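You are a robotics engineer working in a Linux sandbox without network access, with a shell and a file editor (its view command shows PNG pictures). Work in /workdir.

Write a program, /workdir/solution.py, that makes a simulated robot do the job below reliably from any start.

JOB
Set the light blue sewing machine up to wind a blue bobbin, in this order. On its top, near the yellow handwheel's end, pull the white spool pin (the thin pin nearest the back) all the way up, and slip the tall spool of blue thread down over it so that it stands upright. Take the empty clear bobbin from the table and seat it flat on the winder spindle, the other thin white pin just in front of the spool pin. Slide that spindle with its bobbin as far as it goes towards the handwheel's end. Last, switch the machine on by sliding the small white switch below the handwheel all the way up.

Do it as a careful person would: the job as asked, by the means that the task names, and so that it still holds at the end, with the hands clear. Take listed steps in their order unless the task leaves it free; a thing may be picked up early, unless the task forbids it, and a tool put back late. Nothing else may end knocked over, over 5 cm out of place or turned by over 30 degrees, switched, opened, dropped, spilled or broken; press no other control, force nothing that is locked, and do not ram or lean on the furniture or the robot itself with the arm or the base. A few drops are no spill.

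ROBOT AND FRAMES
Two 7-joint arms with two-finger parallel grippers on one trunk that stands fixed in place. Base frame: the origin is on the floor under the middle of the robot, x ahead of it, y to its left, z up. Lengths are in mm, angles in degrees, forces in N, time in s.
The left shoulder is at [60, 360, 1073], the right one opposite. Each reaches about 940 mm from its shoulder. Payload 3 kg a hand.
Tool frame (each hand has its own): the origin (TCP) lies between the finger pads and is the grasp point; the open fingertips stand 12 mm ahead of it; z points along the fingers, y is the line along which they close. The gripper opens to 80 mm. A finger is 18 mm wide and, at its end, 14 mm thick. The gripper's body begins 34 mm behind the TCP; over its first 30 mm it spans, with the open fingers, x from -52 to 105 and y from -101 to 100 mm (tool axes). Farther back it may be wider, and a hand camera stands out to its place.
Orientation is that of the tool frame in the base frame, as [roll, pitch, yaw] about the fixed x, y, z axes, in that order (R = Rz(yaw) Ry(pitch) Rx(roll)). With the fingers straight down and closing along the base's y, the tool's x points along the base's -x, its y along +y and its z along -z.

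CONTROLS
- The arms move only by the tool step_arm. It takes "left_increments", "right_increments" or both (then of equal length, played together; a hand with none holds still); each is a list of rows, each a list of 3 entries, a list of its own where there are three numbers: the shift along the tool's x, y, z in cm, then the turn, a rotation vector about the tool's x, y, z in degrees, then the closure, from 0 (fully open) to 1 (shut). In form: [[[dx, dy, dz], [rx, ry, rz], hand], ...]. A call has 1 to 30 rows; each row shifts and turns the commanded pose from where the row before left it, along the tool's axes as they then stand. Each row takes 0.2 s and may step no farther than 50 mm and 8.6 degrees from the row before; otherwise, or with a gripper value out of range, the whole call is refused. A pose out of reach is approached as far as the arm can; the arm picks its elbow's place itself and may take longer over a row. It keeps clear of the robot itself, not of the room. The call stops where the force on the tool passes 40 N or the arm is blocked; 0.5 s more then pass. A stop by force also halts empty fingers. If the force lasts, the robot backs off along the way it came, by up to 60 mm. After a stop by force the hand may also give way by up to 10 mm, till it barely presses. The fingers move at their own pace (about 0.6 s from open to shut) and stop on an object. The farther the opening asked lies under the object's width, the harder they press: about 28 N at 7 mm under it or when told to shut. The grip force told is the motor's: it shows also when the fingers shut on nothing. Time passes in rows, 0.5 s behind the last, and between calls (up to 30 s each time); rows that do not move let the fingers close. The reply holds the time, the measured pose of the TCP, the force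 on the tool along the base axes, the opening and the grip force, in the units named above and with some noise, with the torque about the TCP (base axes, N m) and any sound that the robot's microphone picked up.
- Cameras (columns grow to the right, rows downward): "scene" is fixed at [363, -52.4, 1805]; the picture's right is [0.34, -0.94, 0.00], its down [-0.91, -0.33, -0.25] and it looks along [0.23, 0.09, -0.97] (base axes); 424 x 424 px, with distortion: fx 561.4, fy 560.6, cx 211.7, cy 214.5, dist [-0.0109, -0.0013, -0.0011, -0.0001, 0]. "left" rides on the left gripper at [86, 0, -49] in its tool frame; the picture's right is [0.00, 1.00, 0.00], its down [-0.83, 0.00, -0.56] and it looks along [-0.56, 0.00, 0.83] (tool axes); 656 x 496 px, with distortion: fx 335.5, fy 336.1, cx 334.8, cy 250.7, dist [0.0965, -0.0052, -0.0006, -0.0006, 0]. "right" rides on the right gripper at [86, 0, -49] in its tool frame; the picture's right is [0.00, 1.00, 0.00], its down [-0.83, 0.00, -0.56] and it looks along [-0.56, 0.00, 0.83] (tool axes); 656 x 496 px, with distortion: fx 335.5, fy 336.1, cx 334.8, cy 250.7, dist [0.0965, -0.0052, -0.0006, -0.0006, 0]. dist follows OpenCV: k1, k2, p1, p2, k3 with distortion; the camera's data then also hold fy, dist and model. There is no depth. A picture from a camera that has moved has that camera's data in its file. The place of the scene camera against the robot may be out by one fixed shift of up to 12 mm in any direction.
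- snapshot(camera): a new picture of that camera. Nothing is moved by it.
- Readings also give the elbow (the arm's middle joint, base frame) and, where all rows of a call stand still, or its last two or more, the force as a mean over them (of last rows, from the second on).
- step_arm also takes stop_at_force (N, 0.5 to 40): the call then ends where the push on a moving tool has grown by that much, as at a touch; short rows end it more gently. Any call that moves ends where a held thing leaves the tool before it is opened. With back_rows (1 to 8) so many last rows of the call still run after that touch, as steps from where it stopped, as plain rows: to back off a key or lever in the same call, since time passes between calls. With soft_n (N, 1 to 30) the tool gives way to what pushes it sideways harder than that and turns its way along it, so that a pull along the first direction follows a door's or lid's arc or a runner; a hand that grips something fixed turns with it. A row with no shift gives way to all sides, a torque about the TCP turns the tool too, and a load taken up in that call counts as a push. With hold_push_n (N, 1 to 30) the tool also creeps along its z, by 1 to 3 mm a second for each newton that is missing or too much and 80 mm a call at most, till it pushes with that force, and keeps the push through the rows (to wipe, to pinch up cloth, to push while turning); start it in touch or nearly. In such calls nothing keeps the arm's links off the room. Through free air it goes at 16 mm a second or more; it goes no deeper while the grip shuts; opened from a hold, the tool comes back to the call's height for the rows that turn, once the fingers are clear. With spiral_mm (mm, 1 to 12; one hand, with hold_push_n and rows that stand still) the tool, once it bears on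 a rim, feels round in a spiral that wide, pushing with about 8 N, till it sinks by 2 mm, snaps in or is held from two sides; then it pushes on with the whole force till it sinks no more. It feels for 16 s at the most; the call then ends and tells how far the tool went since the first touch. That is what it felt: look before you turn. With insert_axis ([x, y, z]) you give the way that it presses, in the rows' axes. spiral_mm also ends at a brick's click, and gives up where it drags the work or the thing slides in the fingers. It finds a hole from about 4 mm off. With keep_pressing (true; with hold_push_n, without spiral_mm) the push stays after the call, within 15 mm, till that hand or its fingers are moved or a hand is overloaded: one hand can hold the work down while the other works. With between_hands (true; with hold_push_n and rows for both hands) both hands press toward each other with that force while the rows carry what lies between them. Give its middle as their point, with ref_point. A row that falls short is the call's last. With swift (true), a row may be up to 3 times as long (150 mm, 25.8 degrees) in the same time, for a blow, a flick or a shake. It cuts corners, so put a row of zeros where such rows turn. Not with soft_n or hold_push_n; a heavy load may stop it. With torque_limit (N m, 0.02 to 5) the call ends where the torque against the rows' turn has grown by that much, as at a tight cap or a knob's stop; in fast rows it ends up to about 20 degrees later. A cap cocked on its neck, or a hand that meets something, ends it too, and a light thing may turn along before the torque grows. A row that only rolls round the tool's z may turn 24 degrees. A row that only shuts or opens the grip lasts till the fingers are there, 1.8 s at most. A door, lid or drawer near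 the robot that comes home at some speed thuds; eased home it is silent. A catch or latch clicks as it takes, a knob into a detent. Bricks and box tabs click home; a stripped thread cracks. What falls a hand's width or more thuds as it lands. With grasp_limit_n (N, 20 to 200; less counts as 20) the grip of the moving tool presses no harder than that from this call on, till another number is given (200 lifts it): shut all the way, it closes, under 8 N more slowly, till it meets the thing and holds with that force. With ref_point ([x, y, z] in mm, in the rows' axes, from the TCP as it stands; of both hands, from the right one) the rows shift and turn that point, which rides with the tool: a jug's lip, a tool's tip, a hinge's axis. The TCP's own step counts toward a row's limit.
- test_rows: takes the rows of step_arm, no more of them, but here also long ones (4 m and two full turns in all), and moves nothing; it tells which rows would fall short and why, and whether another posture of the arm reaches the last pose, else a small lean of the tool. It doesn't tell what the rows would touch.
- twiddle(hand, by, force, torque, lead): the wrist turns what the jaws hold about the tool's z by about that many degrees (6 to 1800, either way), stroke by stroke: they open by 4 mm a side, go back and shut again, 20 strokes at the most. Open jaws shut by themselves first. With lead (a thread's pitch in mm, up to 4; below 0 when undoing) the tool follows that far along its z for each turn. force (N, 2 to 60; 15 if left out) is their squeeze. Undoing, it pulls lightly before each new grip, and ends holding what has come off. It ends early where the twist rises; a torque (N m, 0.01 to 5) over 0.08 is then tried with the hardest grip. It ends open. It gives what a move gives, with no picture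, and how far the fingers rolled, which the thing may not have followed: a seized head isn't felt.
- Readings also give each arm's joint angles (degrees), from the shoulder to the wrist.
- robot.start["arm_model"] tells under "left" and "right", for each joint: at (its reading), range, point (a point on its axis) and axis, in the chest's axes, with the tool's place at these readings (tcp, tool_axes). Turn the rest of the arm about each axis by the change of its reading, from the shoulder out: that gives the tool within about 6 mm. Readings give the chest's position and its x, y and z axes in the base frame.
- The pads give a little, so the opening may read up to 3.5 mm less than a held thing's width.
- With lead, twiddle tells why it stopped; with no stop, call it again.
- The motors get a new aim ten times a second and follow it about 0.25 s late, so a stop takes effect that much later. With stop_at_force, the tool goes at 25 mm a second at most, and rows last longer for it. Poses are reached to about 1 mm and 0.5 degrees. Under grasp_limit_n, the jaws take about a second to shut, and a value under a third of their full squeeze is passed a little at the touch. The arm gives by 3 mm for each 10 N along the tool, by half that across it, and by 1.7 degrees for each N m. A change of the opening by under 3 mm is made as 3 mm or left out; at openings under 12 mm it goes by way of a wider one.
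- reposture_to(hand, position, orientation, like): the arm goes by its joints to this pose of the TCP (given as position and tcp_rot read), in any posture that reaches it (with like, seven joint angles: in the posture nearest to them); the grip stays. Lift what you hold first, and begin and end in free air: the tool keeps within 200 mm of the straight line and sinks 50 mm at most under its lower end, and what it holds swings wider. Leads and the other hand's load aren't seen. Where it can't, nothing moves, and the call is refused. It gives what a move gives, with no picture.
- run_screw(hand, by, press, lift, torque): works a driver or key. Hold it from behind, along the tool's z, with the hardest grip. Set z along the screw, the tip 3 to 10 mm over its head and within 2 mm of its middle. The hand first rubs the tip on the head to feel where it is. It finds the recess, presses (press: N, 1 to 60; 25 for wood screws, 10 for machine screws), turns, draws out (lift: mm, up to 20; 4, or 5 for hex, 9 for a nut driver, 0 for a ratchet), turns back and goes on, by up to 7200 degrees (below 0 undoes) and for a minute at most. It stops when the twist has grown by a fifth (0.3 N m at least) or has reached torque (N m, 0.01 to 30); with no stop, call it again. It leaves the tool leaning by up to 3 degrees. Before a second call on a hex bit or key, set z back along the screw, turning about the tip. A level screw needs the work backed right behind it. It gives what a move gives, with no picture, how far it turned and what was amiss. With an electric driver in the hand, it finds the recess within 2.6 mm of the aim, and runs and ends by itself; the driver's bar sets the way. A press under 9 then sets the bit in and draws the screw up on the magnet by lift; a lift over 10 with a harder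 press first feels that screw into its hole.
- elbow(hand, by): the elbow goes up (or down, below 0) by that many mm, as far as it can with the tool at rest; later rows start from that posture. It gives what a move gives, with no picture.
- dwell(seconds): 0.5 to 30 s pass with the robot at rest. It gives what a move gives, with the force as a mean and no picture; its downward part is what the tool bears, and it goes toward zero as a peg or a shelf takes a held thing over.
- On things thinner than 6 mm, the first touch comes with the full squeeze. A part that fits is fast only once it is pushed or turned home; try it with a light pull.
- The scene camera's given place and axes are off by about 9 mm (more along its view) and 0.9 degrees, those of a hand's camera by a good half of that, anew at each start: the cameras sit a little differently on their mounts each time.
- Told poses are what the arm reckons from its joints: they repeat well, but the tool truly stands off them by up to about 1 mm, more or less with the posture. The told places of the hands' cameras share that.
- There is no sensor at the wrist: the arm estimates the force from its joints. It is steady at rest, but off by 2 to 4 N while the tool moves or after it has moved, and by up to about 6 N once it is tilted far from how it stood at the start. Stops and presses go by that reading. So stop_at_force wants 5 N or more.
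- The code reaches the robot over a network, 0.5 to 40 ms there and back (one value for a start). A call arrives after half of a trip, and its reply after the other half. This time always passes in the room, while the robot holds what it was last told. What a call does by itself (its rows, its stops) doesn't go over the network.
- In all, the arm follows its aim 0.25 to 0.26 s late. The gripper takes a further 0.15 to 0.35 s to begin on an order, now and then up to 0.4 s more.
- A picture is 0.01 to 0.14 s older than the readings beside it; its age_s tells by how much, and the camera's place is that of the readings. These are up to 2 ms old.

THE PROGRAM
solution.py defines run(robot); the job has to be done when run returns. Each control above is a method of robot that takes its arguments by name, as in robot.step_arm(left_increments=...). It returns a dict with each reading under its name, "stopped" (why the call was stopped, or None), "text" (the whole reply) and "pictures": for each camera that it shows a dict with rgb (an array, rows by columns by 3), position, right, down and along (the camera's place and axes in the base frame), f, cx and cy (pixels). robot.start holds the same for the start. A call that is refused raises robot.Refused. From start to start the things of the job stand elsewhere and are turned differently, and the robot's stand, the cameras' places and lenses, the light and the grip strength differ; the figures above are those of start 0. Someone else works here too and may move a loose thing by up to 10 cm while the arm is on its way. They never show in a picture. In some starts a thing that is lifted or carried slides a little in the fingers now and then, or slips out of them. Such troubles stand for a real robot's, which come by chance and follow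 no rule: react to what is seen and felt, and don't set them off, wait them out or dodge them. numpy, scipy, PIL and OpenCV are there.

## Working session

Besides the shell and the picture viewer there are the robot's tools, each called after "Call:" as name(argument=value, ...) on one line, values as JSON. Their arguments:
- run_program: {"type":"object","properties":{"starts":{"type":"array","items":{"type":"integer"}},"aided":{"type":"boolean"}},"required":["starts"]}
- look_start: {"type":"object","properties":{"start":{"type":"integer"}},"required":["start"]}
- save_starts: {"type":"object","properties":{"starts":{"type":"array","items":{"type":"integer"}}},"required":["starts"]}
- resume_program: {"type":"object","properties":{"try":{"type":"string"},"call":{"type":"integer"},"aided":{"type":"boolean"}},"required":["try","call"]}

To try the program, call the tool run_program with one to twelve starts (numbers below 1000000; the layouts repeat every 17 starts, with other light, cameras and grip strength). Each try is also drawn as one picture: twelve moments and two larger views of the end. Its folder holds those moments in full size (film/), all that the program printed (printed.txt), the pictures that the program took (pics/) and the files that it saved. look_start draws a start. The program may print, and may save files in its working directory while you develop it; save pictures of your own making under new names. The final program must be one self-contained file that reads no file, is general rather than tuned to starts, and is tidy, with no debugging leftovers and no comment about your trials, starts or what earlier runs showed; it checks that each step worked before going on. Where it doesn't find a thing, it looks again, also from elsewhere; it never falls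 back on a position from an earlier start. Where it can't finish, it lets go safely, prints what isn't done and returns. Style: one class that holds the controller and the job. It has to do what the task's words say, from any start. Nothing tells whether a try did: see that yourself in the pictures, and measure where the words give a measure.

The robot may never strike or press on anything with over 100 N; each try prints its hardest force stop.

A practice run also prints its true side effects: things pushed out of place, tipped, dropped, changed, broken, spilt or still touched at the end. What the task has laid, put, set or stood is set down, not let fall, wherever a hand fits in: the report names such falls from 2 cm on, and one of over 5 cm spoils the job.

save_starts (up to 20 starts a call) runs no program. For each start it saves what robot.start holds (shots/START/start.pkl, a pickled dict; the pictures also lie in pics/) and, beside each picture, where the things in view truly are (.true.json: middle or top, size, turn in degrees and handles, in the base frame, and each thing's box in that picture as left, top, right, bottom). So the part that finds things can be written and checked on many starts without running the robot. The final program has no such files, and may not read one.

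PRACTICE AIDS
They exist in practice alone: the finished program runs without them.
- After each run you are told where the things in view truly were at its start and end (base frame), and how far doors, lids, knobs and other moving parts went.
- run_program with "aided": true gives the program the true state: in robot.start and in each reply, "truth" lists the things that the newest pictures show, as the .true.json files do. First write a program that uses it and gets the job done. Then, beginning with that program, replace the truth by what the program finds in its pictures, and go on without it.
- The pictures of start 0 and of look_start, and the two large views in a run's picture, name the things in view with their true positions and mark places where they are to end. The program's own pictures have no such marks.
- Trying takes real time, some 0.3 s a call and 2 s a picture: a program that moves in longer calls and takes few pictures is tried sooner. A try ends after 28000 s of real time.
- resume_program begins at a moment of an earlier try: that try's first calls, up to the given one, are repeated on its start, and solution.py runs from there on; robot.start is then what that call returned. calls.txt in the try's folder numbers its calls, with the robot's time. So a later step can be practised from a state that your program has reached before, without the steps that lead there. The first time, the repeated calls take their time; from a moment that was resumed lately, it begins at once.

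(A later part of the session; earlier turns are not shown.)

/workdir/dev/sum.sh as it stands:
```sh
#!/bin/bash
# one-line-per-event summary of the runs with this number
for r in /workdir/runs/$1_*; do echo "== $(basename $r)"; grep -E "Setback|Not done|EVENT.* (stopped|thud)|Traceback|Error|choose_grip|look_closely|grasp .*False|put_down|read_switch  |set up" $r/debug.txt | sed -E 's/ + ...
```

```bash
cd /workdir; cat dev/p1_vision.py
```

```text
"""Sets a sewing machine up to wind a blue bobbin.

Every thing is found by laying a model of its outline over a hand camera's picture.
The right hand works the machine's controls, the left hand brings the spool and the bobbin.
Lengths are in mm, angles in degrees, forces in N.
"""
from collections import Counter, namedtuple
from itertools import product
from types import SimpleNamespace

import cv2
import numpy as np
from scipy.spatial import cKDTree
from scipy.spatial.transform import Rotation

UP = np.array([0.0, 0.0, 1.0])

# The machine's frame: origin at the spool pin's foot, x away from the handwheel, y to the front.
MACHINE_HEIGHT = 236.0
MACHINE_BOXES = np.array([[[-59, -26, -300], [214, 86, 46]], [[-85, -12, -300], [-59, 72, 0]]], float)
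PIN_TOP, PIN_TRAVEL = 12.3, 32.0
SPINDLE = np.array([-20.0, 23.0, 0.0])
SPINDLE_SEAT, SPINDLE_TOP, WINDER_TRAVEL = 3.7, 20.9, 6.0
STOPPER = np.array([-45.0, 16.1, 0.0])
SWITCH = np.array([-57.2, 57.3, -133.3])
SWITCH_TRAVEL = 10.0
SPOOL_RADIUS, SPOOL_HEIGHT = 13.0, 44.0
BOBBIN_RADIUS, BOBBIN_HEIGHT = 10.05, 11.6

# The arm and its hand.
SHOULDERS = {"left": np.array([60.0, 360.0, 1073.0]), "right": np.array([60.0, -360.0, 1073.0])}
PARKED = np.array([380.0, 0.0, 120.0])
CAMERA = np.array([86.0, 0.0, -49.0])
FINGER_TIP, FINGER_HALF_WIDTH, FULL_GAP = 12.0, 9.0, 80.0
WRIST_BEHIND, WRIST_ASIDE, LEAST_STRETCH, EASY_STRETCH = 207.0, 88.0, 300.0, 697.0
TILT_BACK, TILT_AHEAD = -45, 30  # Beyond these tilts the hand's body or its camera meets the table.
GRIP_PLAY, CROSSING_HEIGHT = 12.0, 150.0

# An ink is the mix of red, green and blue that rises across an outline, from inside to outside.
DARK = (0.33, 0.33, 0.33)
BRIGHT = (-0.33, -0.33, -0.33)
WHITE_ON_BLUE = (-1.0, 0.0, 1.0)
CLEAR = (-0.6, 0.0, -0.4)
THREAD = (0.6, 0.6, -0.4)
ANY = (0.0, 0.0, 0.0)
SURE_SCORE = 0.6

# A convex piece of a model. One with no ink isn't looked for; a solid one hides those listed later.
Part = namedtuple("Part", "points ink solid", defaults=(None, True))
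Outline = namedtuple("Outline", "index first second share pixels normals")
# A loose round thing as seen: top is the direction of its axis, UP where it stands.
Sighting = namedtuple("Sighting", "kind centre top score", defaults=(UP, 0.0))
# How the hand takes a thing: back is how far it stays behind the thing's middle, width what the fingers span.
Grip = namedtuple("Grip", "heading tilt back width")


# ---------------------------------------------------------------- geometry

def turn(rotation_vector):
    return cv2.Rodrigues(np.radians(np.asarray(rotation_vector, float)))[0]


def tool_axes(heading, tilt=0.0):
    """Fingers down and leaning towards the heading, with the camera behind them."""
    return turn(heading * UP) @ turn([0, 180 - tilt, 0])


def bearing(vector):
    return np.degrees(np.arctan2(vector[1], vector[0]))


def level(heading):
    return turn(heading * UP)[:, 0]


def lathe(foot, *profile):
    """Points of a body turned about the upright through foot, from (radius, height) pairs."""
    angles = np.linspace(0, 2 * np.pi, 40, endpoint=False)
    ring = np.c_[np.cos(angles), np.sin(angles), np.zeros_like(angles)]
    return np.vstack([foot + radius * ring + height * UP for radius, height in profile])


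def box(xs, ys, zs):
    return np.array(list(product(xs, ys, zs)), float)


def placed(parts, origin, axes=np.eye(3)):
    return [part._replace(points=part.points @ axes.T + origin) for part in parts]


# ---------------------------------------------------------------- models

def finger_parts(gap):
    """The side of the fingertips that faces the camera, in the tool frame."""
    parts = []
    for side in (-1, 1):
        inner, pad, seam, outer = side * (gap / 2 + np.array([-1.0, 2.6, 9.2, 13.8]))
        parts += [Part(box([8.6], [inner, pad], [-8, 12])),
                  Part(box([8.6], [inner, outer], [-9, -5.8])),
                  Part(box([8.6], [seam + side * 3.5, outer + side], [-9, 12])),
                  Part(box([8.6], [inner, seam], [-6.5, 9.85]), DARK, False),
                  Part(box([8.6], [seam, outer], [-6.5, 9.85]), ANY, False)]
    return parts


def finger_covers(gap):
    """What the fingers hide of the picture, in the tool frame."""
    covers = []
    for side in (-1, 1):
        covers.append(box([-9, 9], side * (gap / 2 + np.array([1.8, 14])), [-7, 10.3]))
        covers.append(np.vstack([box([-9, 9], side * (gap / 2 + np.array([9, 16])), [-6]),
                                 box([-11, 11], side * (gap / 2 + np.array([16, 27])), [-34])]))
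    return covers


def stopper_parts():
    return [Part(lathe(STOPPER, (6.3, 6.8), (7.47, 8), (7.47, 11.4), (6.3, 12.6)), WHITE_ON_BLUE),
            Part(lathe(STOPPER, (3.4, 0), (3.4, 6.8)))]


def spindle_parts(slide=0.0):
    foot = SPINDLE - [slide, 0, 0]
    return [Part(lathe(foot, (2.7, 3.4), (2.7, SPINDLE_TOP - 1), (1.7, SPINDLE_TOP)), WHITE_ON_BLUE),
            Part(lathe(foot, (5.97, 2.8), (5.97, 3.4)), WHITE_ON_BLUE)]


def pin_parts(lift=0.0):
    top = PIN_TOP + lift
    return [Part(lathe(0, (2.7, top - 7.7), (2.7, top - 1), (1.7, top)), WHITE_ON_BLUE),
            Part(lathe(0, (2.25, 0), (2.25, top - 7.7)), WHITE_ON_BLUE),
            Part(lathe(0, (5.87, 0.1)), DARK)]


def switch_parts(travel=0.0):
    knob = box([-6.4, 0], [-5, 5], [travel - 5, travel + 5])
    plate = box([0], [-8, 8], [-9.1, 18.9])
    return [Part(knob + SWITCH, BRIGHT), Part(plate + SWITCH, DARK)]


def spool_parts():
    """A spool about its middle, with the end that is seen at +z."""
    end, neck = SPOOL_HEIGHT / 2, SPOOL_HEIGHT / 2 - 2.6
    return [Part(lathe(0, (4, end)), DARK, False),
            Part(lathe(0, (12.95, neck), (12.95, end - 0.2)), ANY),
            Part(lathe(0, (12, -neck), (12, neck)), THREAD),
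            Part(lathe(0, (12.95, 0.2 - end), (12.95, -neck)), ANY)]


def bobbin_parts():
    """A bobbin about its middle: two flanges that can be seen through."""
    return [Part(lathe(0, (BOBBIN_RADIUS, side * 4.75), (BOBBIN_RADIUS, side * 5.3)), CLEAR, False)
            for side in (1, -1)]


def wound_bobbin_parts():
    upper, lower = (part._replace(ink=ANY, solid=True) for part in bobbin_parts())
    return [Part(lathe(0, (3, 5.5)), DARK, False), upper, Part(lathe(0, (8.4, -4.75), (8.4, 4.75)), DARK), lower]


def loaded_spindle_parts(slide=0.0, raised=0.0):
    """The spindle's tip, and the bobbin on it, raised by so much off its seat."""
    seat = SPINDLE + [-slide, 0, SPINDLE_SEAT]
    top = SPINDLE_TOP - SPINDLE_SEAT
    return ([Part(lathe(seat, (2.7, BOBBIN_HEIGHT + 1), (2.7, top - 1), (1.7, top)), ANY, False)]
            + placed(bobbin_parts(), seat + (BOBBIN_HEIGHT / 2 + raised) * UP))


def hand_points(gap):
    """The underside of the hand with its camera and wrist, in the tool frame."""
    across, middle = np.arange(-102, 103, 12), np.arange(-18, 19, 9)
    fingers = np.outer([-1, 1], gap / 2 + np.array([0, 7, 14])).ravel()
    return np.vstack([box([-9, 0, 9], fingers, [-6, FINGER_TIP]),
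                      box([-11, 11], [-gap / 2 - 24, gap / 2 + 24], [-22]),
                      box([-20, 0, 20], across, [-34]), box([-30, 30], across, [-70]),
                      box([-52, -38], middle, [-44]), box([-52], middle, [-74]),
                      box([76], middle, [-60]), box([97], middle, [-48]), box([110], middle, [-68]),
                      lathe(0, (55, -120), (60, -200))])


# ---------------------------------------------------------------- pictures

def make_view(picture):
    axes = np.array([picture["right"], picture["down"], picture["along"]], float).T
    left, _, right = np.linalg.svd(axes)
    lens = np.array([[picture["f"], 0, picture["cx"]],
                     [0, picture.get("fy", picture["f"]), picture["cy"]], [0, 0, 1]], float)
    return SimpleNamespace(eye=np.array(picture["position"], float), axes=left @ right, lens=lens,
                           dist=np.array(picture.get("dist", np.zeros(5)), float),
                           rgb=cv2.GaussianBlur(np.asarray(picture["rgb"], np.float32), (0, 0), 0.7),
                           fields={}, covers=[])


def project(view, points):
    local = (points - view.eye) @ view.axes
    x, y = (local[..., k] / np.maximum(local[..., 2], 1) for k in (0, 1))
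    k1, k2, p1, p2, k3 = view.dist
    r2 = np.minimum(x * x + y * y, 4)
    gain = 1 + r2 * (k1 + r2 * (k2 + r2 * k3))
    bent = np.stack([x * gain + 2 * p1 * x * y + p2 * (r2 + 2 * x * x),
                     y * gain + 2 * p2 * x * y + p1 * (r2 + 2 * y * y)], -1)
    return bent * np.diag(view.lens)[:2] + view.lens[:2, 2]


def onto_plane(view, pixel, point, normal=UP):
    """Where the ray through a pixel meets a plane."""
    flat = cv2.undistortPointsIter(np.array(pixel, float).reshape(1, 1, 2), view.lens, view.dist,
                                   None, None, (cv2.TERM_CRITERIA_COUNT, 20, 0))
    ray = view.axes @ np.append(flat.ravel(), 1)
    return view.eye + ray * ((point - view.eye) @ normal) / (ray @ normal)


def in_picture(view, pixels, margin=4):
    size = np.array(view.rgb.shape[1::-1])
    return np.all((pixels > margin) & (pixels < size - margin), -1)


def sample(image, pixels):
    grid = np.asarray(pixels, np.float32).reshape(-1, pixels.shape[-2], 2)
    values = cv2.remap(image, grid, None, cv2.INTER_CUBIC, borderMode=cv2.BORDER_REPLICATE)
    return values.reshape(*pixels.shape[:-1], -1)


def hull_of(pixels):
    """Corner indices and outward side normals of the convex hull."""
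    corners = cv2.convexHull(pixels.astype(np.float32), returnPoints=False)[:, 0]
    sides = pixels[np.roll(corners, -1)] - pixels[corners]
    lengths = np.maximum(np.linalg.norm(sides, axis=1), 1e-9)
    return corners, lengths, np.c_[sides[:, 1], -sides[:, 0]] / lengths[:, None]


def cover_of(view, points):
    """The sides of the convex patch that the points hide in the picture, as normals and offsets."""
    uv = project(view, points)
    corners, _, normals = hull_of(uv)
    return normals, (uv[corners] * normals).sum(1)


def uncovered(view, pixels, covers, margin):
    seen = in_picture(view, pixels)
    for normals, offsets in covers:
        seen &= (pixels @ normals.T - offsets).max(1) > margin
    return seen


def outlines(view, parts):
    """Points every two pixels along the visible outline of each inked part."""
    covers, found = list(view.covers), []
    for index, part in enumerate(parts):
        uv = project(view, part.points)
        corners, lengths, normals = hull_of(uv)
        if part.ink:
            ends = np.cumsum(lengths)
            steps = np.arange(1, ends[-1], max(2, ends[-1] / 300))
            side = np.searchsorted(ends, steps)
            share = (1 - (ends[side] - steps) / lengths[side])[:, None]
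            first, second = corners[side], np.roll(corners, -1)[side]
            pixels = uv[first] + share * (uv[second] - uv[first])
            seen = uncovered(view, pixels, covers, 1.5)
            if seen.any():
                found.append(Outline(index, *(a[seen] for a in (first, second, share, pixels, normals[side]))))
        if part.solid:
            covers.append((normals, (uv[corners] * normals).sum(1)))
    return found


def direction_field(view, ink):
    """Direction of the picture's edges, of length near 1 at any clear edge (doubled angles for ANY)."""
    if ink not in view.fields:
        smooth = cv2.GaussianBlur(view.rgb, (0, 0), 1.0)
        gx, gy = (cv2.Sobel(smooth, cv2.CV_32F, *order, scale=1 / 8) for order in ((1, 0), (0, 1)))
        if ink == ANY:
            field = np.dstack([(gx * gx - gy * gy).mean(2), (2 * gx * gy).mean(2)])
            field /= ((gx * gx + gy * gy).mean(2) + 6)[..., None]
        else:
            field = np.dstack([gx @ np.float32(ink), gy @ np.float32(ink)])
            field /= np.linalg.norm(field, axis=2, keepdims=True) + 1.5
        view.fields[ink] = field
    return view.fields[ink]


def agreement(view, parts, radius=0):
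    """How well the outline suits the picture (1 at best), for each shift of up to radius pixels."""
    size = 2 * radius + 1
    total, count = np.zeros((size, size), np.float32), 0
    for line in outlines(view, parts):
        ink, (nx, ny) = parts[line.index].ink, line.normals.T
        wanted = np.c_[nx * nx - ny * ny, 2 * nx * ny] if ink == ANY else line.normals
        spots = np.round(line.pixels).astype(int)
        low, high = spots.min(0), spots.max(0) + 1
        stencil = np.zeros((*(high - low)[::-1], 2), np.float32)
        np.add.at(stencil, tuple((spots - low).T[::-1]), wanted)
        window = cv2.warpAffine(direction_field(view, ink), np.c_[np.eye(2), radius - low],
                                (high - low + 2 * radius).tolist(), flags=cv2.INTER_NEAREST)
        total += cv2.matchTemplate(window, stencil, cv2.TM_CCORR)
        count += len(spots)
    return total / max(count, 25)


def score(view, parts):
    return float(agreement(view, parts)[0, 0])


def best_shift(view, parts, anchor, within, normal=UP):
    """Score and length of the shift along a plane that lays the parts best on the picture."""
    radius = int(np.ceil(within * view.lens[0, 0] / max((anchor - view.eye) @ view.axes[:, 2], 50)))
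    _, value, _, spot = cv2.minMaxLoc(agreement(view, parts, radius))
    return value, onto_plane(view, project(view, anchor) + spot - radius, anchor, normal) - anchor


def square(centre, extent, step):
    return centre + box(*[np.arange(-extent, extent + 1, step)] * 2, [0])


def candidates(view, parts_at, centre, extent, most, tile=30):
    """The likeliest spots for a model on the level square round centre, best first."""
    found, spots = [], square(centre, extent, tile)
    for spot in spots[in_picture(view, project(view, spots), 0)]:
        parts = parts_at(spot)
        value, shift = best_shift(view, parts, parts[0].points.mean(0), 0.65 * tile)
        found.append((value, spot + shift))
    places = []
    for _, spot in sorted(found, key=lambda item: -item[0]):
        if len(places) < most and all(np.linalg.norm(spot - other) > 8 for other in places):
            places.append(spot)
    return places


def edge_offsets(view, line, ink, reach):
    """Distance along each normal to the strongest edge within reach, and whether there is one."""
    steps = np.arange(-reach - 1, reach + 1.1, 0.5)
    rays = line.pixels[:, None] + line.normals[:, None] * steps[:, None]
    along = line.normals[:, None, ::-1] * [1, -1]
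    profile = sum(sample(view.rgb, rays + k * along) for k in (-1, 0, 1)) / 3
    slope = profile[:, 2:] - profile[:, :-2]
    slope = np.sqrt((slope ** 2).mean(2)) if ink == ANY else slope @ ink
    before, middle, after, steps = slope[:, :-2], slope[:, 1:-1], slope[:, 2:], steps[2:-2]
    peaks = np.where((middle >= before) & (middle > after), middle, 0)
    best = np.arange(len(peaks)), np.argmax(peaks * np.exp(-0.5 * (steps / reach) ** 2), 1)
    bend = np.minimum(before[best] - 2 * middle[best] + after[best], -1e-6)
    return steps[best[1]] + 0.25 * (before[best] - after[best]) / bend, peaks[best] > 2


def fit(view, model, guess, spread, reaches=(5, 3, 2, 1.5)):
    """The parameters near the guess that put the model's outline on the edges, and their score."""
    guess, spread = np.array(guess, float), np.array(spread, float)
    values = guess.copy()
    for reach in reaches:
        parts = model(values)
        lines = outlines(view, parts)
        if not lines:
            return guess, 0.0
        edges = [edge_offsets(view, line, parts[line.index].ink, reach) for line in lines]
        offsets, valid = (np.concatenate(column) for column in zip(*edges))

        def advance(trial):
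            moved, shifts = model(trial), []
            for line in lines:
                uv = project(view, moved[line.index].points)
                pixels = uv[line.first] + line.share * (uv[line.second] - uv[line.first])
                shifts.append(((pixels - line.pixels) * line.normals).sum(1))
            return np.concatenate(shifts)

        slopes = np.stack([advance(values + 0.01 * unit) / 0.01 for unit in np.eye(len(values))], 1)
        step = np.zeros_like(values)
        for width in (1.0, 0.5, 0.3, 0.3):
            weights = valid / (1 + ((offsets - slopes @ step) / (width * reach)) ** 2)
            step = np.linalg.solve(slopes.T @ (slopes * weights[:, None]) + np.diag(spread ** -2),
                                   slopes.T @ (weights * offsets) + (guess - values) / spread ** 2)
        values += step
    return values, score(view, model(values))
```

```bash
cd /workdir; dev/sum.sh 019; cat dev/x4.py; cat dev/p3_debug.py
```

```text
== 019_start1
48  b(637,41,772 0.85) 40 -> (h-5 t20 b0 w26) |53 grasp b(637,41,772 0.85) (h-5 t20 b0 w26) -> False |57  b(700,-25,772 0.88) 40 -> (h-50 t20 b0 w26) |EVENT test thud 0.4014796920133396 [699.8 -27.1 922.9]| 74 step_arm EVENT thud None|Setback: the blue spool slipped out|94 look_closely b(733,4,762 L42 0.70) -> b(735,4,762 L42 0.83) |94  b(735,4,762 L42 0.83) 40 -> (h-48 t0 b0 w44) |111 put_down 0 |120 look_closely b(618,43,762 L30 0.77) -> b(619,43,762 L30 0.86) |120  b(619,43,762 L30 0.86) 100 -> (h-150 t30 b0 w26) |139 put_down -45 |148 look_closely b(641,68,771 0.80) -> b(641,67,771 0.83) |148  b(641,67,771 0.83) 200 -> (h10 t19 b0 w26) |185  e(744,101,756 0.54) 40 -> (h10 t9 b0 w20) |EVENT test thud 0.6381179934846497 [745.6 100.5 960.9]|203 step_arm EVENT thud None|Setback: the empty bobbin slipped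 out|219 look_closely e(763,111,760 L9 0.67) -> e(769,112,756 0.74) |219  e(769,112,756 0.74) 40 -> (h-65 t9 b0 w20) |The machine is set up to wind the bobbin.|
== 019_start10
48  b(633,99,772 0.85) 40 -> (h-25 t10 b0 w26) | 63 step_arm EVENT thud |Setback: the blue spool slipped out|77 look_closely b(631,100,772 0.83) -> b(633,100,772 0.82) |77  b(633,100,772 0.82) 40 -> (h-25 t10 b0 w26) | 92 step_arm EVENT thud |Setback: the blue spool slipped out|107 look_closely b(634,100,772 0.86) -> b(635,100,772 0.85) |107  b(635,100,772 0.85) 40 -> (h-25 t10 b0 w26) |122 step_arm EVENT thud |Setback: the blue spool slipped out|Not done: the spool isn't on its pin; the bobbin isn't on the spindle; the spindle isn't slid over; the machin|
== 019_start11
48  b(675,148,771 0.85) 40 -> (h-20 t12 b0 w26) |EVENT test thud 0.7558155206980006 [ 675.8 149.7 1023.4]| 65 step_arm EVENT thud None|Setback: the blue spool slipped out|90 look_closely b(591,155,763 L77 0.59) -> b(594,158,762 L-95 0.89) |90  b(594,158,762 L-95 0.89) 40 -> (h-95 t0 b0 w26) |108 put_down 0 |120 look_closely b(589,302,763 L58 0.78) -> b(589,303,763 L58 0.77) |120  b(589,303,763 L58 0.77) 100 -> (h-122 t30 b0 w26) |135 step_arm EVENT None |136 step_arm EVENT None |138 put_down -45 |147 look_closely b(668,115,763 L140 0.88) -> b(668,115,762 L-40 0.84) |147  b(668,115,762 L-40 0.84) 200 -> (h50 t15 b0 w44) |165 put_down 15 |175 look_closely b(668,103,763 L150 0.84) -> b(668,103,763 L150 0.81) |175  b(668,103,763 L150 0.81) 400 -> (h-30 t30 b0 w26) |192 put_down -45 |204 look_closely b(632,141,772 0.83) -> b(632,140,772 0.82) |204  b(632,140,772 0.82) 800 -> (h40 t12 b0 w26) |241  e(810,206,756 0.65) 40 -> (h20 t2 b0 w20) |EVENT test thud 0.675370865933671 [812.6 204.4 971. ]|259 step_arm EVENT thud None|Setback: the empty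 bobbin slipped out|284 look_closely e(619,166,756 0.79) -> e(618,165,756 0.76) |284  e(618,165,756 0.76) 40 -> (h70 t12 b0 w20) |The machine is set up to wind the bobbin.|
== 019_start12
48  b(651,144,772 0.86) 40 -> (h-20 t3 b0 w26) |53 grasp b(651,144,772 0.86) (h-20 t3 b0 w26) -> False |57  b(599,65,772 0.87) 40 -> (h-40 t8 b0 w26) | 69 step_arm EVENT None |Setback: the blue spool slipped out|84 look_closely b(597,66,771 0.86) -> b(597,67,771 0.82) |84  b(597,67,771 0.82) 40 -> (h-40 t7 b0 w26) |EVENT test thud 1.4155028467381037 [ 619.5 -10. 1093.5]|102 step_arm EVENT thud None|Setback: the blue spool slipped out|124 look_closely b(554,271,762 L-2 0.49) |169 look_closely b(725,594,762 L8 0.80) -> b(726,595,762 L-172 0.80) |169  b(726,595,762 L-172 0.80) 40 -> (h-82 t15 b0 w44) |186 put_down 15 |198 look_closely b(542,302,762 L-10 0.77) -> b(543,303,763 L170 0.69) |198  b(543,303,763 L170 0.69) 100 -> (h-10 t30 b0 w26) |215 put_down -45 |227 look_closely b(542,298,771 0.83) -> b(542,299,772 0.74) |227  b(542,299,772 0.74) 200 -> (h-10 t2 b0 w26) |264  e(756,199,755 0.62) 40 -> (h0 t0 b0 w20) |EVENT test thud 0.8241289163416943 [ 756.5 199.8 1008.5]|282 step_arm EVENT thud None|Setback: the empty bobbin slipped out|298 look_closely e(746,199,759 L6 0.60) -> e(751,201,755 0.73) |298  e(751,201,755 0.73) 40 -> (h5 t0 b0 w20) |The machine is set up to wind the bobbin.|
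== 019_start15
48  b(655,116,773 0.83) 40 -> (h-45 t10 b0 w26) |EVENT test thud 0.6112474905773146 [656.3 116.9 983.2]| 65 step_arm EVENT thud None|Setback: the blue spool slipped out|81 look_closely b(703,12,763 L101 0.79) -> b(703,12,763 L100 0.87) |81  b(703,12,763 L100 0.87) 40 -> (h-80 t30 b0 w26) |99 put_down -45 |108 look_closely b(640,115,772 0.85) -> b(640,115,772 0.83) |108  b(640,115,772 0.83) 100 -> (h-25 t10 b0 w26) |123 step_arm EVENT None |Setback: the blue spool slipped out|138 look_closely b(660,67,763 L113 0.87) -> b(660,68,763 L-67 0.89) |138  b(660,68,763 L-67 0.89) 40 -> (h23 t0 b0 w44) |156 put_down 0 |166 look_closely b(638,53,763 L150 0.76) -> b(638,53,763 L150 0.78) |166  b(638,53,763 L150 0.78) 100 -> (h-30 t30 b0 w26) |183 put_down -45 |192 look_closely b(641,117,772 0.82) -> b(642,117,772 0.80) |192  b(642,117,772 0.80) 200 -> (h-25 t10 b0 w26) |229  e(735,131,756 0.54) 40 -> (h-80 t10 b0 w20) |EVENT test thud 0.44088236206141224 [734.5 130.2 909.8]|247 step_arm EVENT thud None|Setback: the empty bobbin slipped out|263 look_closely e(643,193,756 0.73) -> e(644,193,756 0.75) |263  e(644,193,756 0.75) 40 -> (h70 t5 b0 w20) |The machine is set up to wind the bobbin.|
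== 019_start16
48  b(634,149,772 0.82) 40 -> (h-20 t2 b0 w26) |EVENT test thud 0.45281017013924113 [634.5 150.7 937. ]| 65 step_arm EVENT thud None|Setback: the blue spool slipped out|81 look_closely b(643,63,772 0.83) -> b(644,64,772 0.77) |81  b(644,64,772 0.77) 40 -> (h-100 t30 b0 w26) |101 put_down -45 |111 look_closely b(684,184,762 L18 0.75) -> b(685,184,762 L18 0.76) |111  b(685,184,762 L18 0.76) 100 -> (h-162 t30 b0 w26) |130 put_down -45 |139 look_closely b(640,165,772 0.80) -> b(641,165,771 0.82) |139  b(641,165,771 0.82) 200 -> (h-20 t2 b0 w26) |176  e(738,213,755 0.54) 40 -> (h-60 t0 b0 w20) |EVENT test thud 1.1841112877296904 [ 719.9 155.5 1055.3]|195 step_arm EVENT thud None|Setback: the empty bobbin slipped out|229 look_closely e(574,192,755 0.66) |234 look_closely e(804,196,760 L93 0.54) -> e(806,197,760 L94 0.80) |234  e(806,197,760 L94 0.80) 40 -> (h-86 t30 b0 w20) |251 put_down -45 |260 look_closely e(733,217,760 L15 0.62) -> e(739,219,755 0.70) |260  e(739,219,755 0.70) 100 -> (h-70 t0 b0 w20) |The machine is set up to wind the bobbin.|
== 019_start5
54  b(671,109,772 0.75) 40 -> (h-15 t21 b0 w26) |EVENT test thud 0.5433507181560806 [671.4 108.9 963.5]| 71 step_arm EVENT thud None|Setback: the blue spool slipped out|87 look_closely b(771,117,763 L101 0.73) -> b(772,117,762 L101 0.90) |87  b(772,117,762 L101 0.90) 40 -> (h11 t0 b0 w44) |104 put_down 0 |113 look_closely b(670,92,763 L30 0.75) -> b(670,92,763 L30 0.82) |113  b(670,92,763 L30 0.82) 100 -> (h-150 t30 b0 w26) |132 put_down -45 |141 look_closely b(693,118,772 0.85) -> b(693,118,772 0.84) |141  b(693,118,772 0.84) 200 -> (h10 t20 b0 w26) |181  e(798,128,756 0.62) 40 -> (h-80 t10 b0 w20) |EVENT test thud 0.690677891523008 [798.9 127.4 976.5]|199 step_arm EVENT thud None|Setback: the empty bobbin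 slipped out|215 look_closely e(857,14,756 0.51) -> e(858,13,756 0.85) |215  e(858,13,756 0.85) 40 |224 look_closely e(857,13,756 0.63) -> e(858,13,756 0.81) |224  e(858,13,756 0.81) 40 |233 look_closely e(856,13,756 0.51) -> e(858,13,756 0.86) |233  e(858,13,756 0.86) 40 |247 look_closely e(819,90,756 0.59) |252 look_closely e(857,13,756 0.58) -> e(858,13,756 0.82) |252  e(858,13,756 0.82) 40 |271 look_closely e(571,17,760 L40 0.75) |297 look_closely e(548,-205,756 0.53) |297 look_closely e(593,-154,756 0.50) |316 look_closely e(626,222,760 L37 0.53) |332 look_closely e(625,145,760 L156 0.52) |348 look_closely e(533,-201,760 L-7 0.66) |360 look_closely e(478,-195,760 L154 0.64) |372 look_closely e(528,-152,756 0.51) |382 look_closely e(564,-125,756 0.49) |394 look_closely e(795,405,760 L32 0.49) |399 look_closely e(856,14,756 0.49) -> e(859,13,756 0.85) |399  e(859,13,756 0.85) 40 |411 look_closely e(385,226,760 L61 0.48) |426 look_closely e(820,92,756 0.73) |431 look_closely e(858,16,756 0.70) -> e(858,13,756 0.85) |431  e(858,13,756 0.85) 40 |440 look_closely e(858,15,756 0.81) -> e(858,13,756 0.86) |440  e(858,13,756 0.86) 40 |452 look_closely e(604,43,760 L44 0.55) |469 look_closely e(601,30,760 L52 0.52) |481 look_closely e(547,67,760 L33 0.52) |497 look_closely e(550,-185,760 L65 0.62) |526 look_closely e(445,214,760 L108 0.51) |544 look_closely e(493,-196,756 0.60) |555 look_closely e(269,-328,760 L67 0.55) |571 look_closely e(314,188,760 L69 0.56) | ! look_closely e(341,560,760 L91 0.53) the left hand met something on its way down|Setback: the left hand met something on its way down|591 look_closely e(853,15,760 L151 0.61) -> e(858,13,756 0.83) |591  e(858,13,756 0.83) 40 |601 look_closely e(857,13,756 0.51) -> e(858,13,756 0.84) |601  e(858,13,756 0.84) 40 |615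 look_closely e(819,90,756 0.64) |620 look_closely e(857,14,756 0.61) -> e(858,13,756 0.82) |620  e(858,13,756 0.82) 40 |635 look_closely e(625,144,756 0.66) |654 look_closely e(623,143,760 L152 0.52) | ! look_closely e(547,-208,756 0.56) the left arm can't reach its aim|Setback: the left arm can't reach its aim|687 look_closely e(856,14,756 0.51) -> e(858,13,756 0.85) |687  e(858,13,756 0.85) 40 |696 look_closely e(853,16,760 L150 0.63) -> e(858,13,756 0.84) |696  e(858,13,756 0.84) 40 |706 look_closely e(857,13,756 0.51) -> e(858,13,756 0.85) |706  e(858,13,756 0.85) 40 |720 look_closely e(819,90,756 0.63) |725 look_closely e(857,13,756 0.59) -> e(858,13,756 0.82) |725  e(858,13,756 0.82) 40 | ! look_closely e(548,-207,756 0.54) the left arm can't reach its aim|Setback: the left arm can't reach its aim|765 look_closely e(857,14,756 0.50) -> e(858,13,756 0.85) |765  e(858,13,756 0.85) 40 |774 look_closely e(854,16,760 L151 0.62) -> e(858,13,756 0.82) |774  e(858,13,756 0.82) 40 |784 look_closely e(856,13,756 0.52) -> e(858,13,756 0.85) |784  e(858,13,756 0.85) 40 |798 look_closely e(819,90,756 0.64) |803 look_closely e(857,14,756 0.61) -> e(858,13,756 0.82) |803  e(858,13,756 0.82) 40 |822 look_closely e(574,15,760 L41 0.75) | ! look_closely e(548,-207,756 0.55) the left arm can't reach its aim|Setback: the left arm can't reach its aim|Not done: the bobbin isn't on the spindle; the spindle isn't slid over; the machine isn't switched on|
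== 019_start8
48  b(636,150,772 0.84) 40 -> (h-20 t3 b0 w26) |EVENT test thud 0.8254692107361461 [ 634.1 150.6 1042.7]| 65 step_arm EVENT thud None|Setback: the blue spool slipped out|81 look_closely b(781,73,763 L6 0.78) -> b(782,72,763 L6 0.83) |81  b(782,72,763 L6 0.83) 40 -> (h-84 t0 b0 w44) |98 put_down 0 |107 look_closely b(620,142,763 L31 0.79) -> b(619,141,763 L30 0.82) |107  b(619,141,763 L30 0.82) 100 -> (h-150 t30 b0 w26) |126 put_down -45 |135 look_closely b(643,166,772 0.82) -> b(643,166,772 0.83) |135  b(643,166,772 0.83) 200 -> (h-20 t2 b0 w26) |172  e(765,199,755 0.63) 40 -> (h0 t0 b0 w20) |EVENT test thud 1.2037182817246723 [ 738.4 138.9 1056.5]|191 step_arm EVENT thud None|Setback: the empty bobbin slipped out|225 look_closely e(851,314,755 0.70) -> e(851,314,755 0.83) |225  e(851,314,755 0.83) 40 -> (h-5 t5 b0 w20) |The machine is set up to wind the bobbin.|

_dropped = set()
_line_up = BobbinWinding.line_up
def line_up(self):
    kind = self.load.kind
    if kind.name not in _dropped and kind.name[0] in _WHICH:
        _dropped.add(kind.name)
        rng = np.random.default_rng(int(abs(sum(self.robot.start['left_position']) * 10)) + len(_dropped) + _SEED)
        goal, _ = self.upright_pose(self.on_machine(kind.tip) + 35 * UP)
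        start = self.pose('left')[0]; top = np.append(start[:2], goal[2]); t = rng.uniform(0.4, 1.5)
        if t < 1:
            self.head_for('left', start + t * (top - start)); way = 50 * UP
        else:
            self.head_for('left', top); self.head_for('left', top + (t - 1) * (goal - top)); way = 50 * (goal - top) / np.linalg.norm(goal - top)
        P, R = self.pose('left'); lean = rng.uniform(25, 50) if kind is BOBBIN else rng.uniform(15, 35)
        self.head_for('left', P, turn(lean * level(rng.uniform(0, 360))) @ R)
        print('EVENT test thud', t, self.pose('left')[0])
        self.opening['left'] = self.load.grip.width + 5
        self.shift('left', way, 12)
        self.open_to('left', 0.0)
    return _line_up(self)
BobbinWinding.line_up = line_up
BobbinWinding.slide_winder = BobbinWinding.switch_on = lambda self: None
_WHICH, _SEED = 'be', 10


# ================= debug wrappers (not in the final program)
import pickle, sys, time, traceback
np.set_printoptions(precision=2, suppress=True, linewidth=220)
_job = None
_log = open('debug.txt', 'w', buffering=1)
_print = print
def print(*a, **k):
    if str(a[0]).startswith(('Setback', 'Not done')) or k: _print(_job.robot.n, *a, **k)
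    _print(*a, file=_log)
def _short(a):
    if isinstance(a, Sighting): return '%s(%.0f,%.0f,%.0f%s %.2f)' % (a.kind.name[0], *a.centre, ' L%.0f' % bearing(a.top) if is_lying(a) else '', a.score)
    if isinstance(a, Grip): return 'Grip(h%.0f t%.0f b%.0f w%.0f)' % a
    if isinstance(a, SimpleNamespace): return getattr(a, 'name', 'view%s' % getattr(a, 'n', ''))
    if isinstance(a, np.ndarray) and a.shape == (3, 3): return 'h%.0f/t%.1f' % (bearing(-a[:, 0]), np.degrees(np.arccos(-a[2, 2])))
    if isinstance(a, list) and a and isinstance(a[0], Grip): return '[grips]'
    if isinstance(a, list): return '[' + ' '.join(map(_short, a)) + ']'
    if isinstance(a, tuple): return '(' + ' '.join(map(_short, a)) + ')'
    if isinstance(a, (float, np.floating)): return '%.2f' % a
    if callable(a): return ''
    return str(a)
def _wrap(name, arm=False):
    f = getattr(BobbinWinding, name)
    def g(self, *a, **k):
        t = time.process_time()
        try: r = f(self, *a, **k)
        except RuntimeError as e:
            print('  !', name, ' '.join(map(_short, a)), e); raise
        extra = ''
        if arm:
            h = a[0]; s = self.state
            extra = '| at %s F %s gap %s %s' % (s[h + '_position'], s[h + '_contact_force'], s[h + '_finger_gap'], (s['stopped'] or '')[:17])
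        if name == 'read_table': extra = 'others %s clutter %d' % (_short(self.others), self.clutter.n)
        if name == 'check_pin': extra = 'on %s lift %.1f' % (self.spool_on, self.lift)
        if name == 'check_spindle': extra = 'on %s' % self.bobbin_on
        if name == 'measure_load': extra = 'centre %s top %s' % (self.load.centre, self.load.top)
        t = time.process_time() - t
        print('%3d %6.1f' % (self.robot.n, self.state['clock']), name, ' '.join(map(_short, a)), '->', _short(r), extra, 'cpu %.1f' % t if t > 1 else '')
        return r
    setattr(BobbinWinding, name, g)
for _n in ('feel', 'open_to'): _wrap(_n, True)
_lower = BobbinWinding.lower
def lower(self, foot, *a):
    r = _lower(self, foot, *a)
    post = self.on_machine(SPINDLE if self.load.kind is BOBBIN else np.zeros(3))
    print('      foot', self.load.kind.name, (self.load_place() - post) @ turn(self.load.kind.heading * UP))
    return r
BobbinWinding.lower = lower
for _n in dir(BobbinWinding):
    if _n.split('_')[0] in ('read', 'choose', 'search', 'find', 'check', 'grasp', 'put', 'cross') and _n != 'check_load' or _n in ('measure_load', 'look_closely'): _wrap(_n)
_fit = fit
def fit(view, model, guess, spread, *a):
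    values, value = _fit(view, model, guess, spread, *a)
    names = []; fr = sys._getframe(1)
    while fr: names.append(fr.f_code.co_name); fr = fr.f_back
    if not {'note_camera_error', 'seek', 'search_view'} & set(names):
        print('      fit', names[0], 'pic', view.n, values, '%.2f' % value)
        L = outlines(view, model(values))
        if L: view.marks.append(np.vstack([l.pixels for l in L]))
    return values, value
_make = make_view
_views = []
def make_view(picture):
    v = _make(picture); v.n = _job.robot.n; v.marks = []
    for old in _views[:-4]: old.fields = {}; old.rgb = None
    _views.append(v); v.state = {k: x for k, x in _job.state.items() if k not in ('pictures', 'text', 'arm_model')}
    v.origin = _job.origin; v.yaw = _job.yaw
    return v
class _Counted:
    def __init__(s, r): s.r = r; s.n = 0; s.start = r.start; s.Refused = r.Refused
    def __getattr__(s, name):
        def call(**k):
            s.n += 1; rep = getattr(s.r, name)(**k)
            if rep.get('heard') or (rep.get('stopped') and 'as much as was asked' not in rep['stopped']): print('%3d' % s.n, name, 'EVENT', rep.get('heard'), rep.get('stopped'))
            return rep
        return call
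def run(robot):
    global _job
    _job = BobbinWinding(_Counted(robot))
    try:
        globals().get('_main', BobbinWinding.run)(_job)
    except Exception:
        traceback.print_exc(file=sys.stdout); traceback.print_exc(file=_log)
    print('camera errors', {h: (np.median(e, 0), np.std(e, 0)) for h, e in _job.camera_errors.items() if e})
    for v in _views: v.fields = {}; v.rgb = None
    pickle.dump([vars(v) for v in _views], open('views.pkl', 'wb'))
```

```bash
cd /workdir; sed -n 1,200p runs/019_start10/debug.txt | cut -c1-230 | tail -n 75; sed -n 50,70p runs/019_start10/calls.txt | cut -c1-260
```

```text
 70   92.5 cross [621.96 123.31 939.76] 0 0 -> None  
 72   93.5 read_table view72 [669.46 123.31 749.76] blue spool -> [b(631,100,772 0.83)] others [b(631,100,772 0.83) b(697,74,772 0.78) b(573,140,772 0.57) e(768,130,756 0.61) w(765,89,756 0.72) w(760,30,756 0.68)] clutter 944 cpu 
 75  110.1 feel left [631.39 100.09 861.73] 10 5 h-5/t0.0 -> False | at [631.4, 100.2, 861.3] F [-0.7, 0.3, -1.1] gap 80.1  
 75  110.1 cross [631.39 100.09 861.73] -5 0 -> None  
      fit locate pic 77 [632.8  100.43 771.66   0.  ] 0.82
      fit locate pic 77 [631.52  94.85 762.75   0.96] 0.21
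      fit locate pic 77 [630.41 100.6  762.75  -3.73] 0.24
      fit locate pic 77 [639.43 105.36 762.77  -4.88] 0.16
      fit locate pic 77 [631.15 108.99 762.75   3.17] 0.14
      fit locate pic 77 [627.37  97.64 762.74   0.16] 0.16
      fit locate pic 77 [623.01  94.01 762.74  -0.09] 0.24
      fit locate pic 77 [625.78  92.42 762.76   2.95] 0.24
      fit locate pic 77 [624.73 103.46 762.73  -2.22] 0.23
      fit locate pic 77 [626.28  90.83 762.74  -0.6 ] 0.23
      fit locate pic 77 [633.53 108.61 762.72  -2.35] 0.15
      fit locate pic 77 [631.67 103.84 762.75  -4.07] 0.21
      fit locate pic 77 [629.76 101.16 762.75  -0.13] 0.28
 77  111.2 look_closely b(631,100,772 0.83) -> b(633,100,772 0.82)  
 77  111.2 choose_grip b(633,100,772 0.82) [grips] 40 -> Grip(h-25 t10 b0 w26)  
 80  116.8 feel left [632.8  100.43 857.66] 10 5 h-25/t10.0 -> False | at [633.0, 100.6, 858.0] F [0.1, 0.5, -0.3] gap 38.1  
 80  116.8 cross [632.8  100.43 857.66] -25 10 -> None  
      fit locate pic 82 [633.25 100.99 771.57   0.  ] 0.82
 83  120.8 feel left [633.25 100.99 812.57] 8 4 h-25/t10.0 -> False | at [633.3, 100.0, 812.8] F [-1.4, 0.7, 1.0] gap 38.1  
      fit locate pic 85 [634.07 100.43 771.6    0.  ] 0.75
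 86  123.8 feel left [634.07 100.43 785.6 ] 8 4 h-25/t10.0 -> False | at [633.6, 100.8, 786.0] F [0.6, 1.3, 1.1] gap 38.1  
 87  125.3 feel left [634.07 100.43 777.6 ] 8 2 h-25/t10.0 -> False | at [633.9, 100.9, 776.9] F [-2.2, 0.1, 3.0] gap 38.1  
 88  126.4 open_to left 0.00 -> None | at [634.2, 100.8, 777.1] F [-0.4, 0.1, 1.9] gap 24.0  
 89  127.5 grasp b(633,100,772 0.82) Grip(h-25 t10 b0 w26) -> True  
      fit measure_load pic 91 [-0.49  0.48 -0.66] 0.66
 91  128.5 measure_load view91 -> -0.66 centre [1.28 0.48 4.69] top [-0.17 -0.   -0.99] 
 92 step_arm EVENT thud stopped in row 12 (left hand): the held thing left the tool; the commanded pose is now the measured one
  ! cross [ 649.35 -167.32 1091.89] -35.04 10 the blue spool slipped out
Setback: the blue spool slipped out
 93  133.5 open_to left 8.00 -> None | at [633.4, 100.2, 1091.8] F [-0.2, 0.0, 1.2] gap 8.1  
      fit locate pic 98 [ 649.29 -172.46 1007.76   -0.  ] 0.12
      fit measure_machine pic 98 [ 649.35 -166.8   985.84    0.06    0.29   -0.1 ] 0.75
      fit read_travel pic 98 [32.4] 0.83
 98  141.6 read_travel view98  32.00 -> (32.40 0.83)  
 98  141.6 check_pin  -> None on False lift 32.4 
100  145.6 cross [622.36 123.17 939.84] 0 0 -> None  
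102  146.7 read_table view102 [669.86 123.17 749.84] blue spool -> [b(634,100,772 0.86)] others [b(634,100,772 0.86) b(697,74,772 0.77) e(768,130,756 0.63) w(765,89,756 0.75) w(760,30,756 0.71)] clutter 972 cpu 12.8
105  163.3 feel left [633.7  100.2  861.83] 10 5 h-5/t0.0 -> False | at [633.8, 100.6, 861.3] F [0.1, 0.5, 1.1] gap 80.1  
105  163.3 cross [633.7  100.2  861.83] -5 0 -> None  
      fit locate pic 107 [635.16 100.32 771.79   0.  ] 0.85
      fit locate pic 107 [632.55  94.87 762.83   0.34] 0.25
      fit locate pic 107 [633.09 100.36 762.83   0.75] 0.23
      fit locate pic 107 [642.06 104.13 762.85  -4.55] 0.21
      fit locate pic 107 [625.78  93.26 762.83   1.6 ] 0.13
      fit locate pic 107 [624.91 100.24 762.89   2.44] 0.20
      fit locate pic 107 [624.72  93.68 762.82   1.96] 0.24
      fit locate pic 107 [627.36 108.71 762.83  -1.51] 0.25
      fit locate pic 107 [625.95 104.88 762.86   1.74] 0.23
      fit locate pic 107 [628.96  91.16 762.82  -1.68] 0.25
      fit locate pic 107 [633.51 108.3  762.86  -0.61] 0.15
      fit locate pic 107 [632.8  103.28 762.9    1.46] 0.20
      fit locate pic 107 [631.22 101.46 762.81  -1.29] 0.24
107  164.3 look_closely b(634,100,772 0.86) -> b(635,100,772 0.85)  
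107  164.3 choose_grip b(635,100,772 0.85) [grips] 40 -> Grip(h-25 t10 b0 w26)  
110  170.1 feel left [635.16 100.32 857.79] 10 5 h-25/t10.0 -> False | at [634.8, 99.7, 857.4] F [-1.3, 0.2, 0.6] gap 38.1  
110  170.1 cross [635.16 100.32 857.79] -25 10 -> None  
      fit locate pic 112 [635.31 101.   771.92  -0.  ] 0.84
113  174.1 feel left [635.31 101.   812.92] 8 4 h-25/t10.0 -> False | at [635.9, 100.9, 813.2] F [-0.1, -0.7, 1.0] gap 38.1  
      fit locate pic 115 [636.56 100.49 771.71   0.  ] 0.78
116  177.1 feel left [636.56 100.49 785.71] 8 4 h-25/t10.0 -> False | at [635.9, 100.9, 784.8] F [0.3, 0.9, 0.1] gap 38.1  
117  178.4 feel left [636.56 100.49 777.71] 8 2 h-25/t10.0 -> False | at [637.0, 100.9, 778.0] F [-0.5, -0.2, 1.9] gap 38.1  
118  179.5 open_to left 0.00 -> None | at [637.0, 100.6, 778.2] F [0.0, 0.8, 0.9] gap 23.7  
119  180.6 grasp b(635,100,772 0.85) Grip(h-25 t10 b0 w26) -> True  
      fit measure_load pic 121 [-0.46  0.25 -0.14] 0.73
121  181.6 measure_load view121 -> -0.14 centre [1.93 0.25 6.11] top [-0.18 -0.   -0.98] 
122 step_arm EVENT thud stopped in row 7 (left hand): the held thing left the tool; the commanded pose is now the measured one
  ! cross [ 649.89 -167.46 1093.5 ] -35.10 10 the blue spool slipped out
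Setback: the blue spool slipped out
123  185.2 open_to left 8.00 -> None | at [636.8, 100.9, 959.3] F [-1.0, -1.4, 0.0] gap 8.1  
Not done: the spool isn't on its pin; the bobbin isn't on the spindle; the spindle isn't slid over; the machine isn't switched on
camera errors {'left': (array([-2.75, -1.52,  8.2 ,  0.3 , -0.  , -0.36]), array([0.15, 0.13, 0.16, 0.05, 0.04, 0.05])), 'right': (array([12.15, -1.39, -1.33,  0.15, -0.12,  0.12]), array([0.36, 0.1 , 0.16, 0.03, 0.02, 0.1 ]))}
50 62.6 s step_arm
51 64.9 s step_arm
52 65.9 s dwell
53 65.9 s snapshot
54 68.9 s step_arm
55 69.9 s dwell
56 69.9 s snapshot
57 71.9 s step_arm
58 73.2 s step_arm
59 74.3 s step_arm
60 75.4 s step_arm
61 76.4 s dwell
62 76.4 s snapshot
63 79.8 s step_arm
64 80.9 s step_arm
65 83.4 s step_arm
66 87.4 s step_arm
67 88.4 s dwell
68 88.4 s snapshot
69 91.0 s step_arm
70 92.5 s step_arm
```

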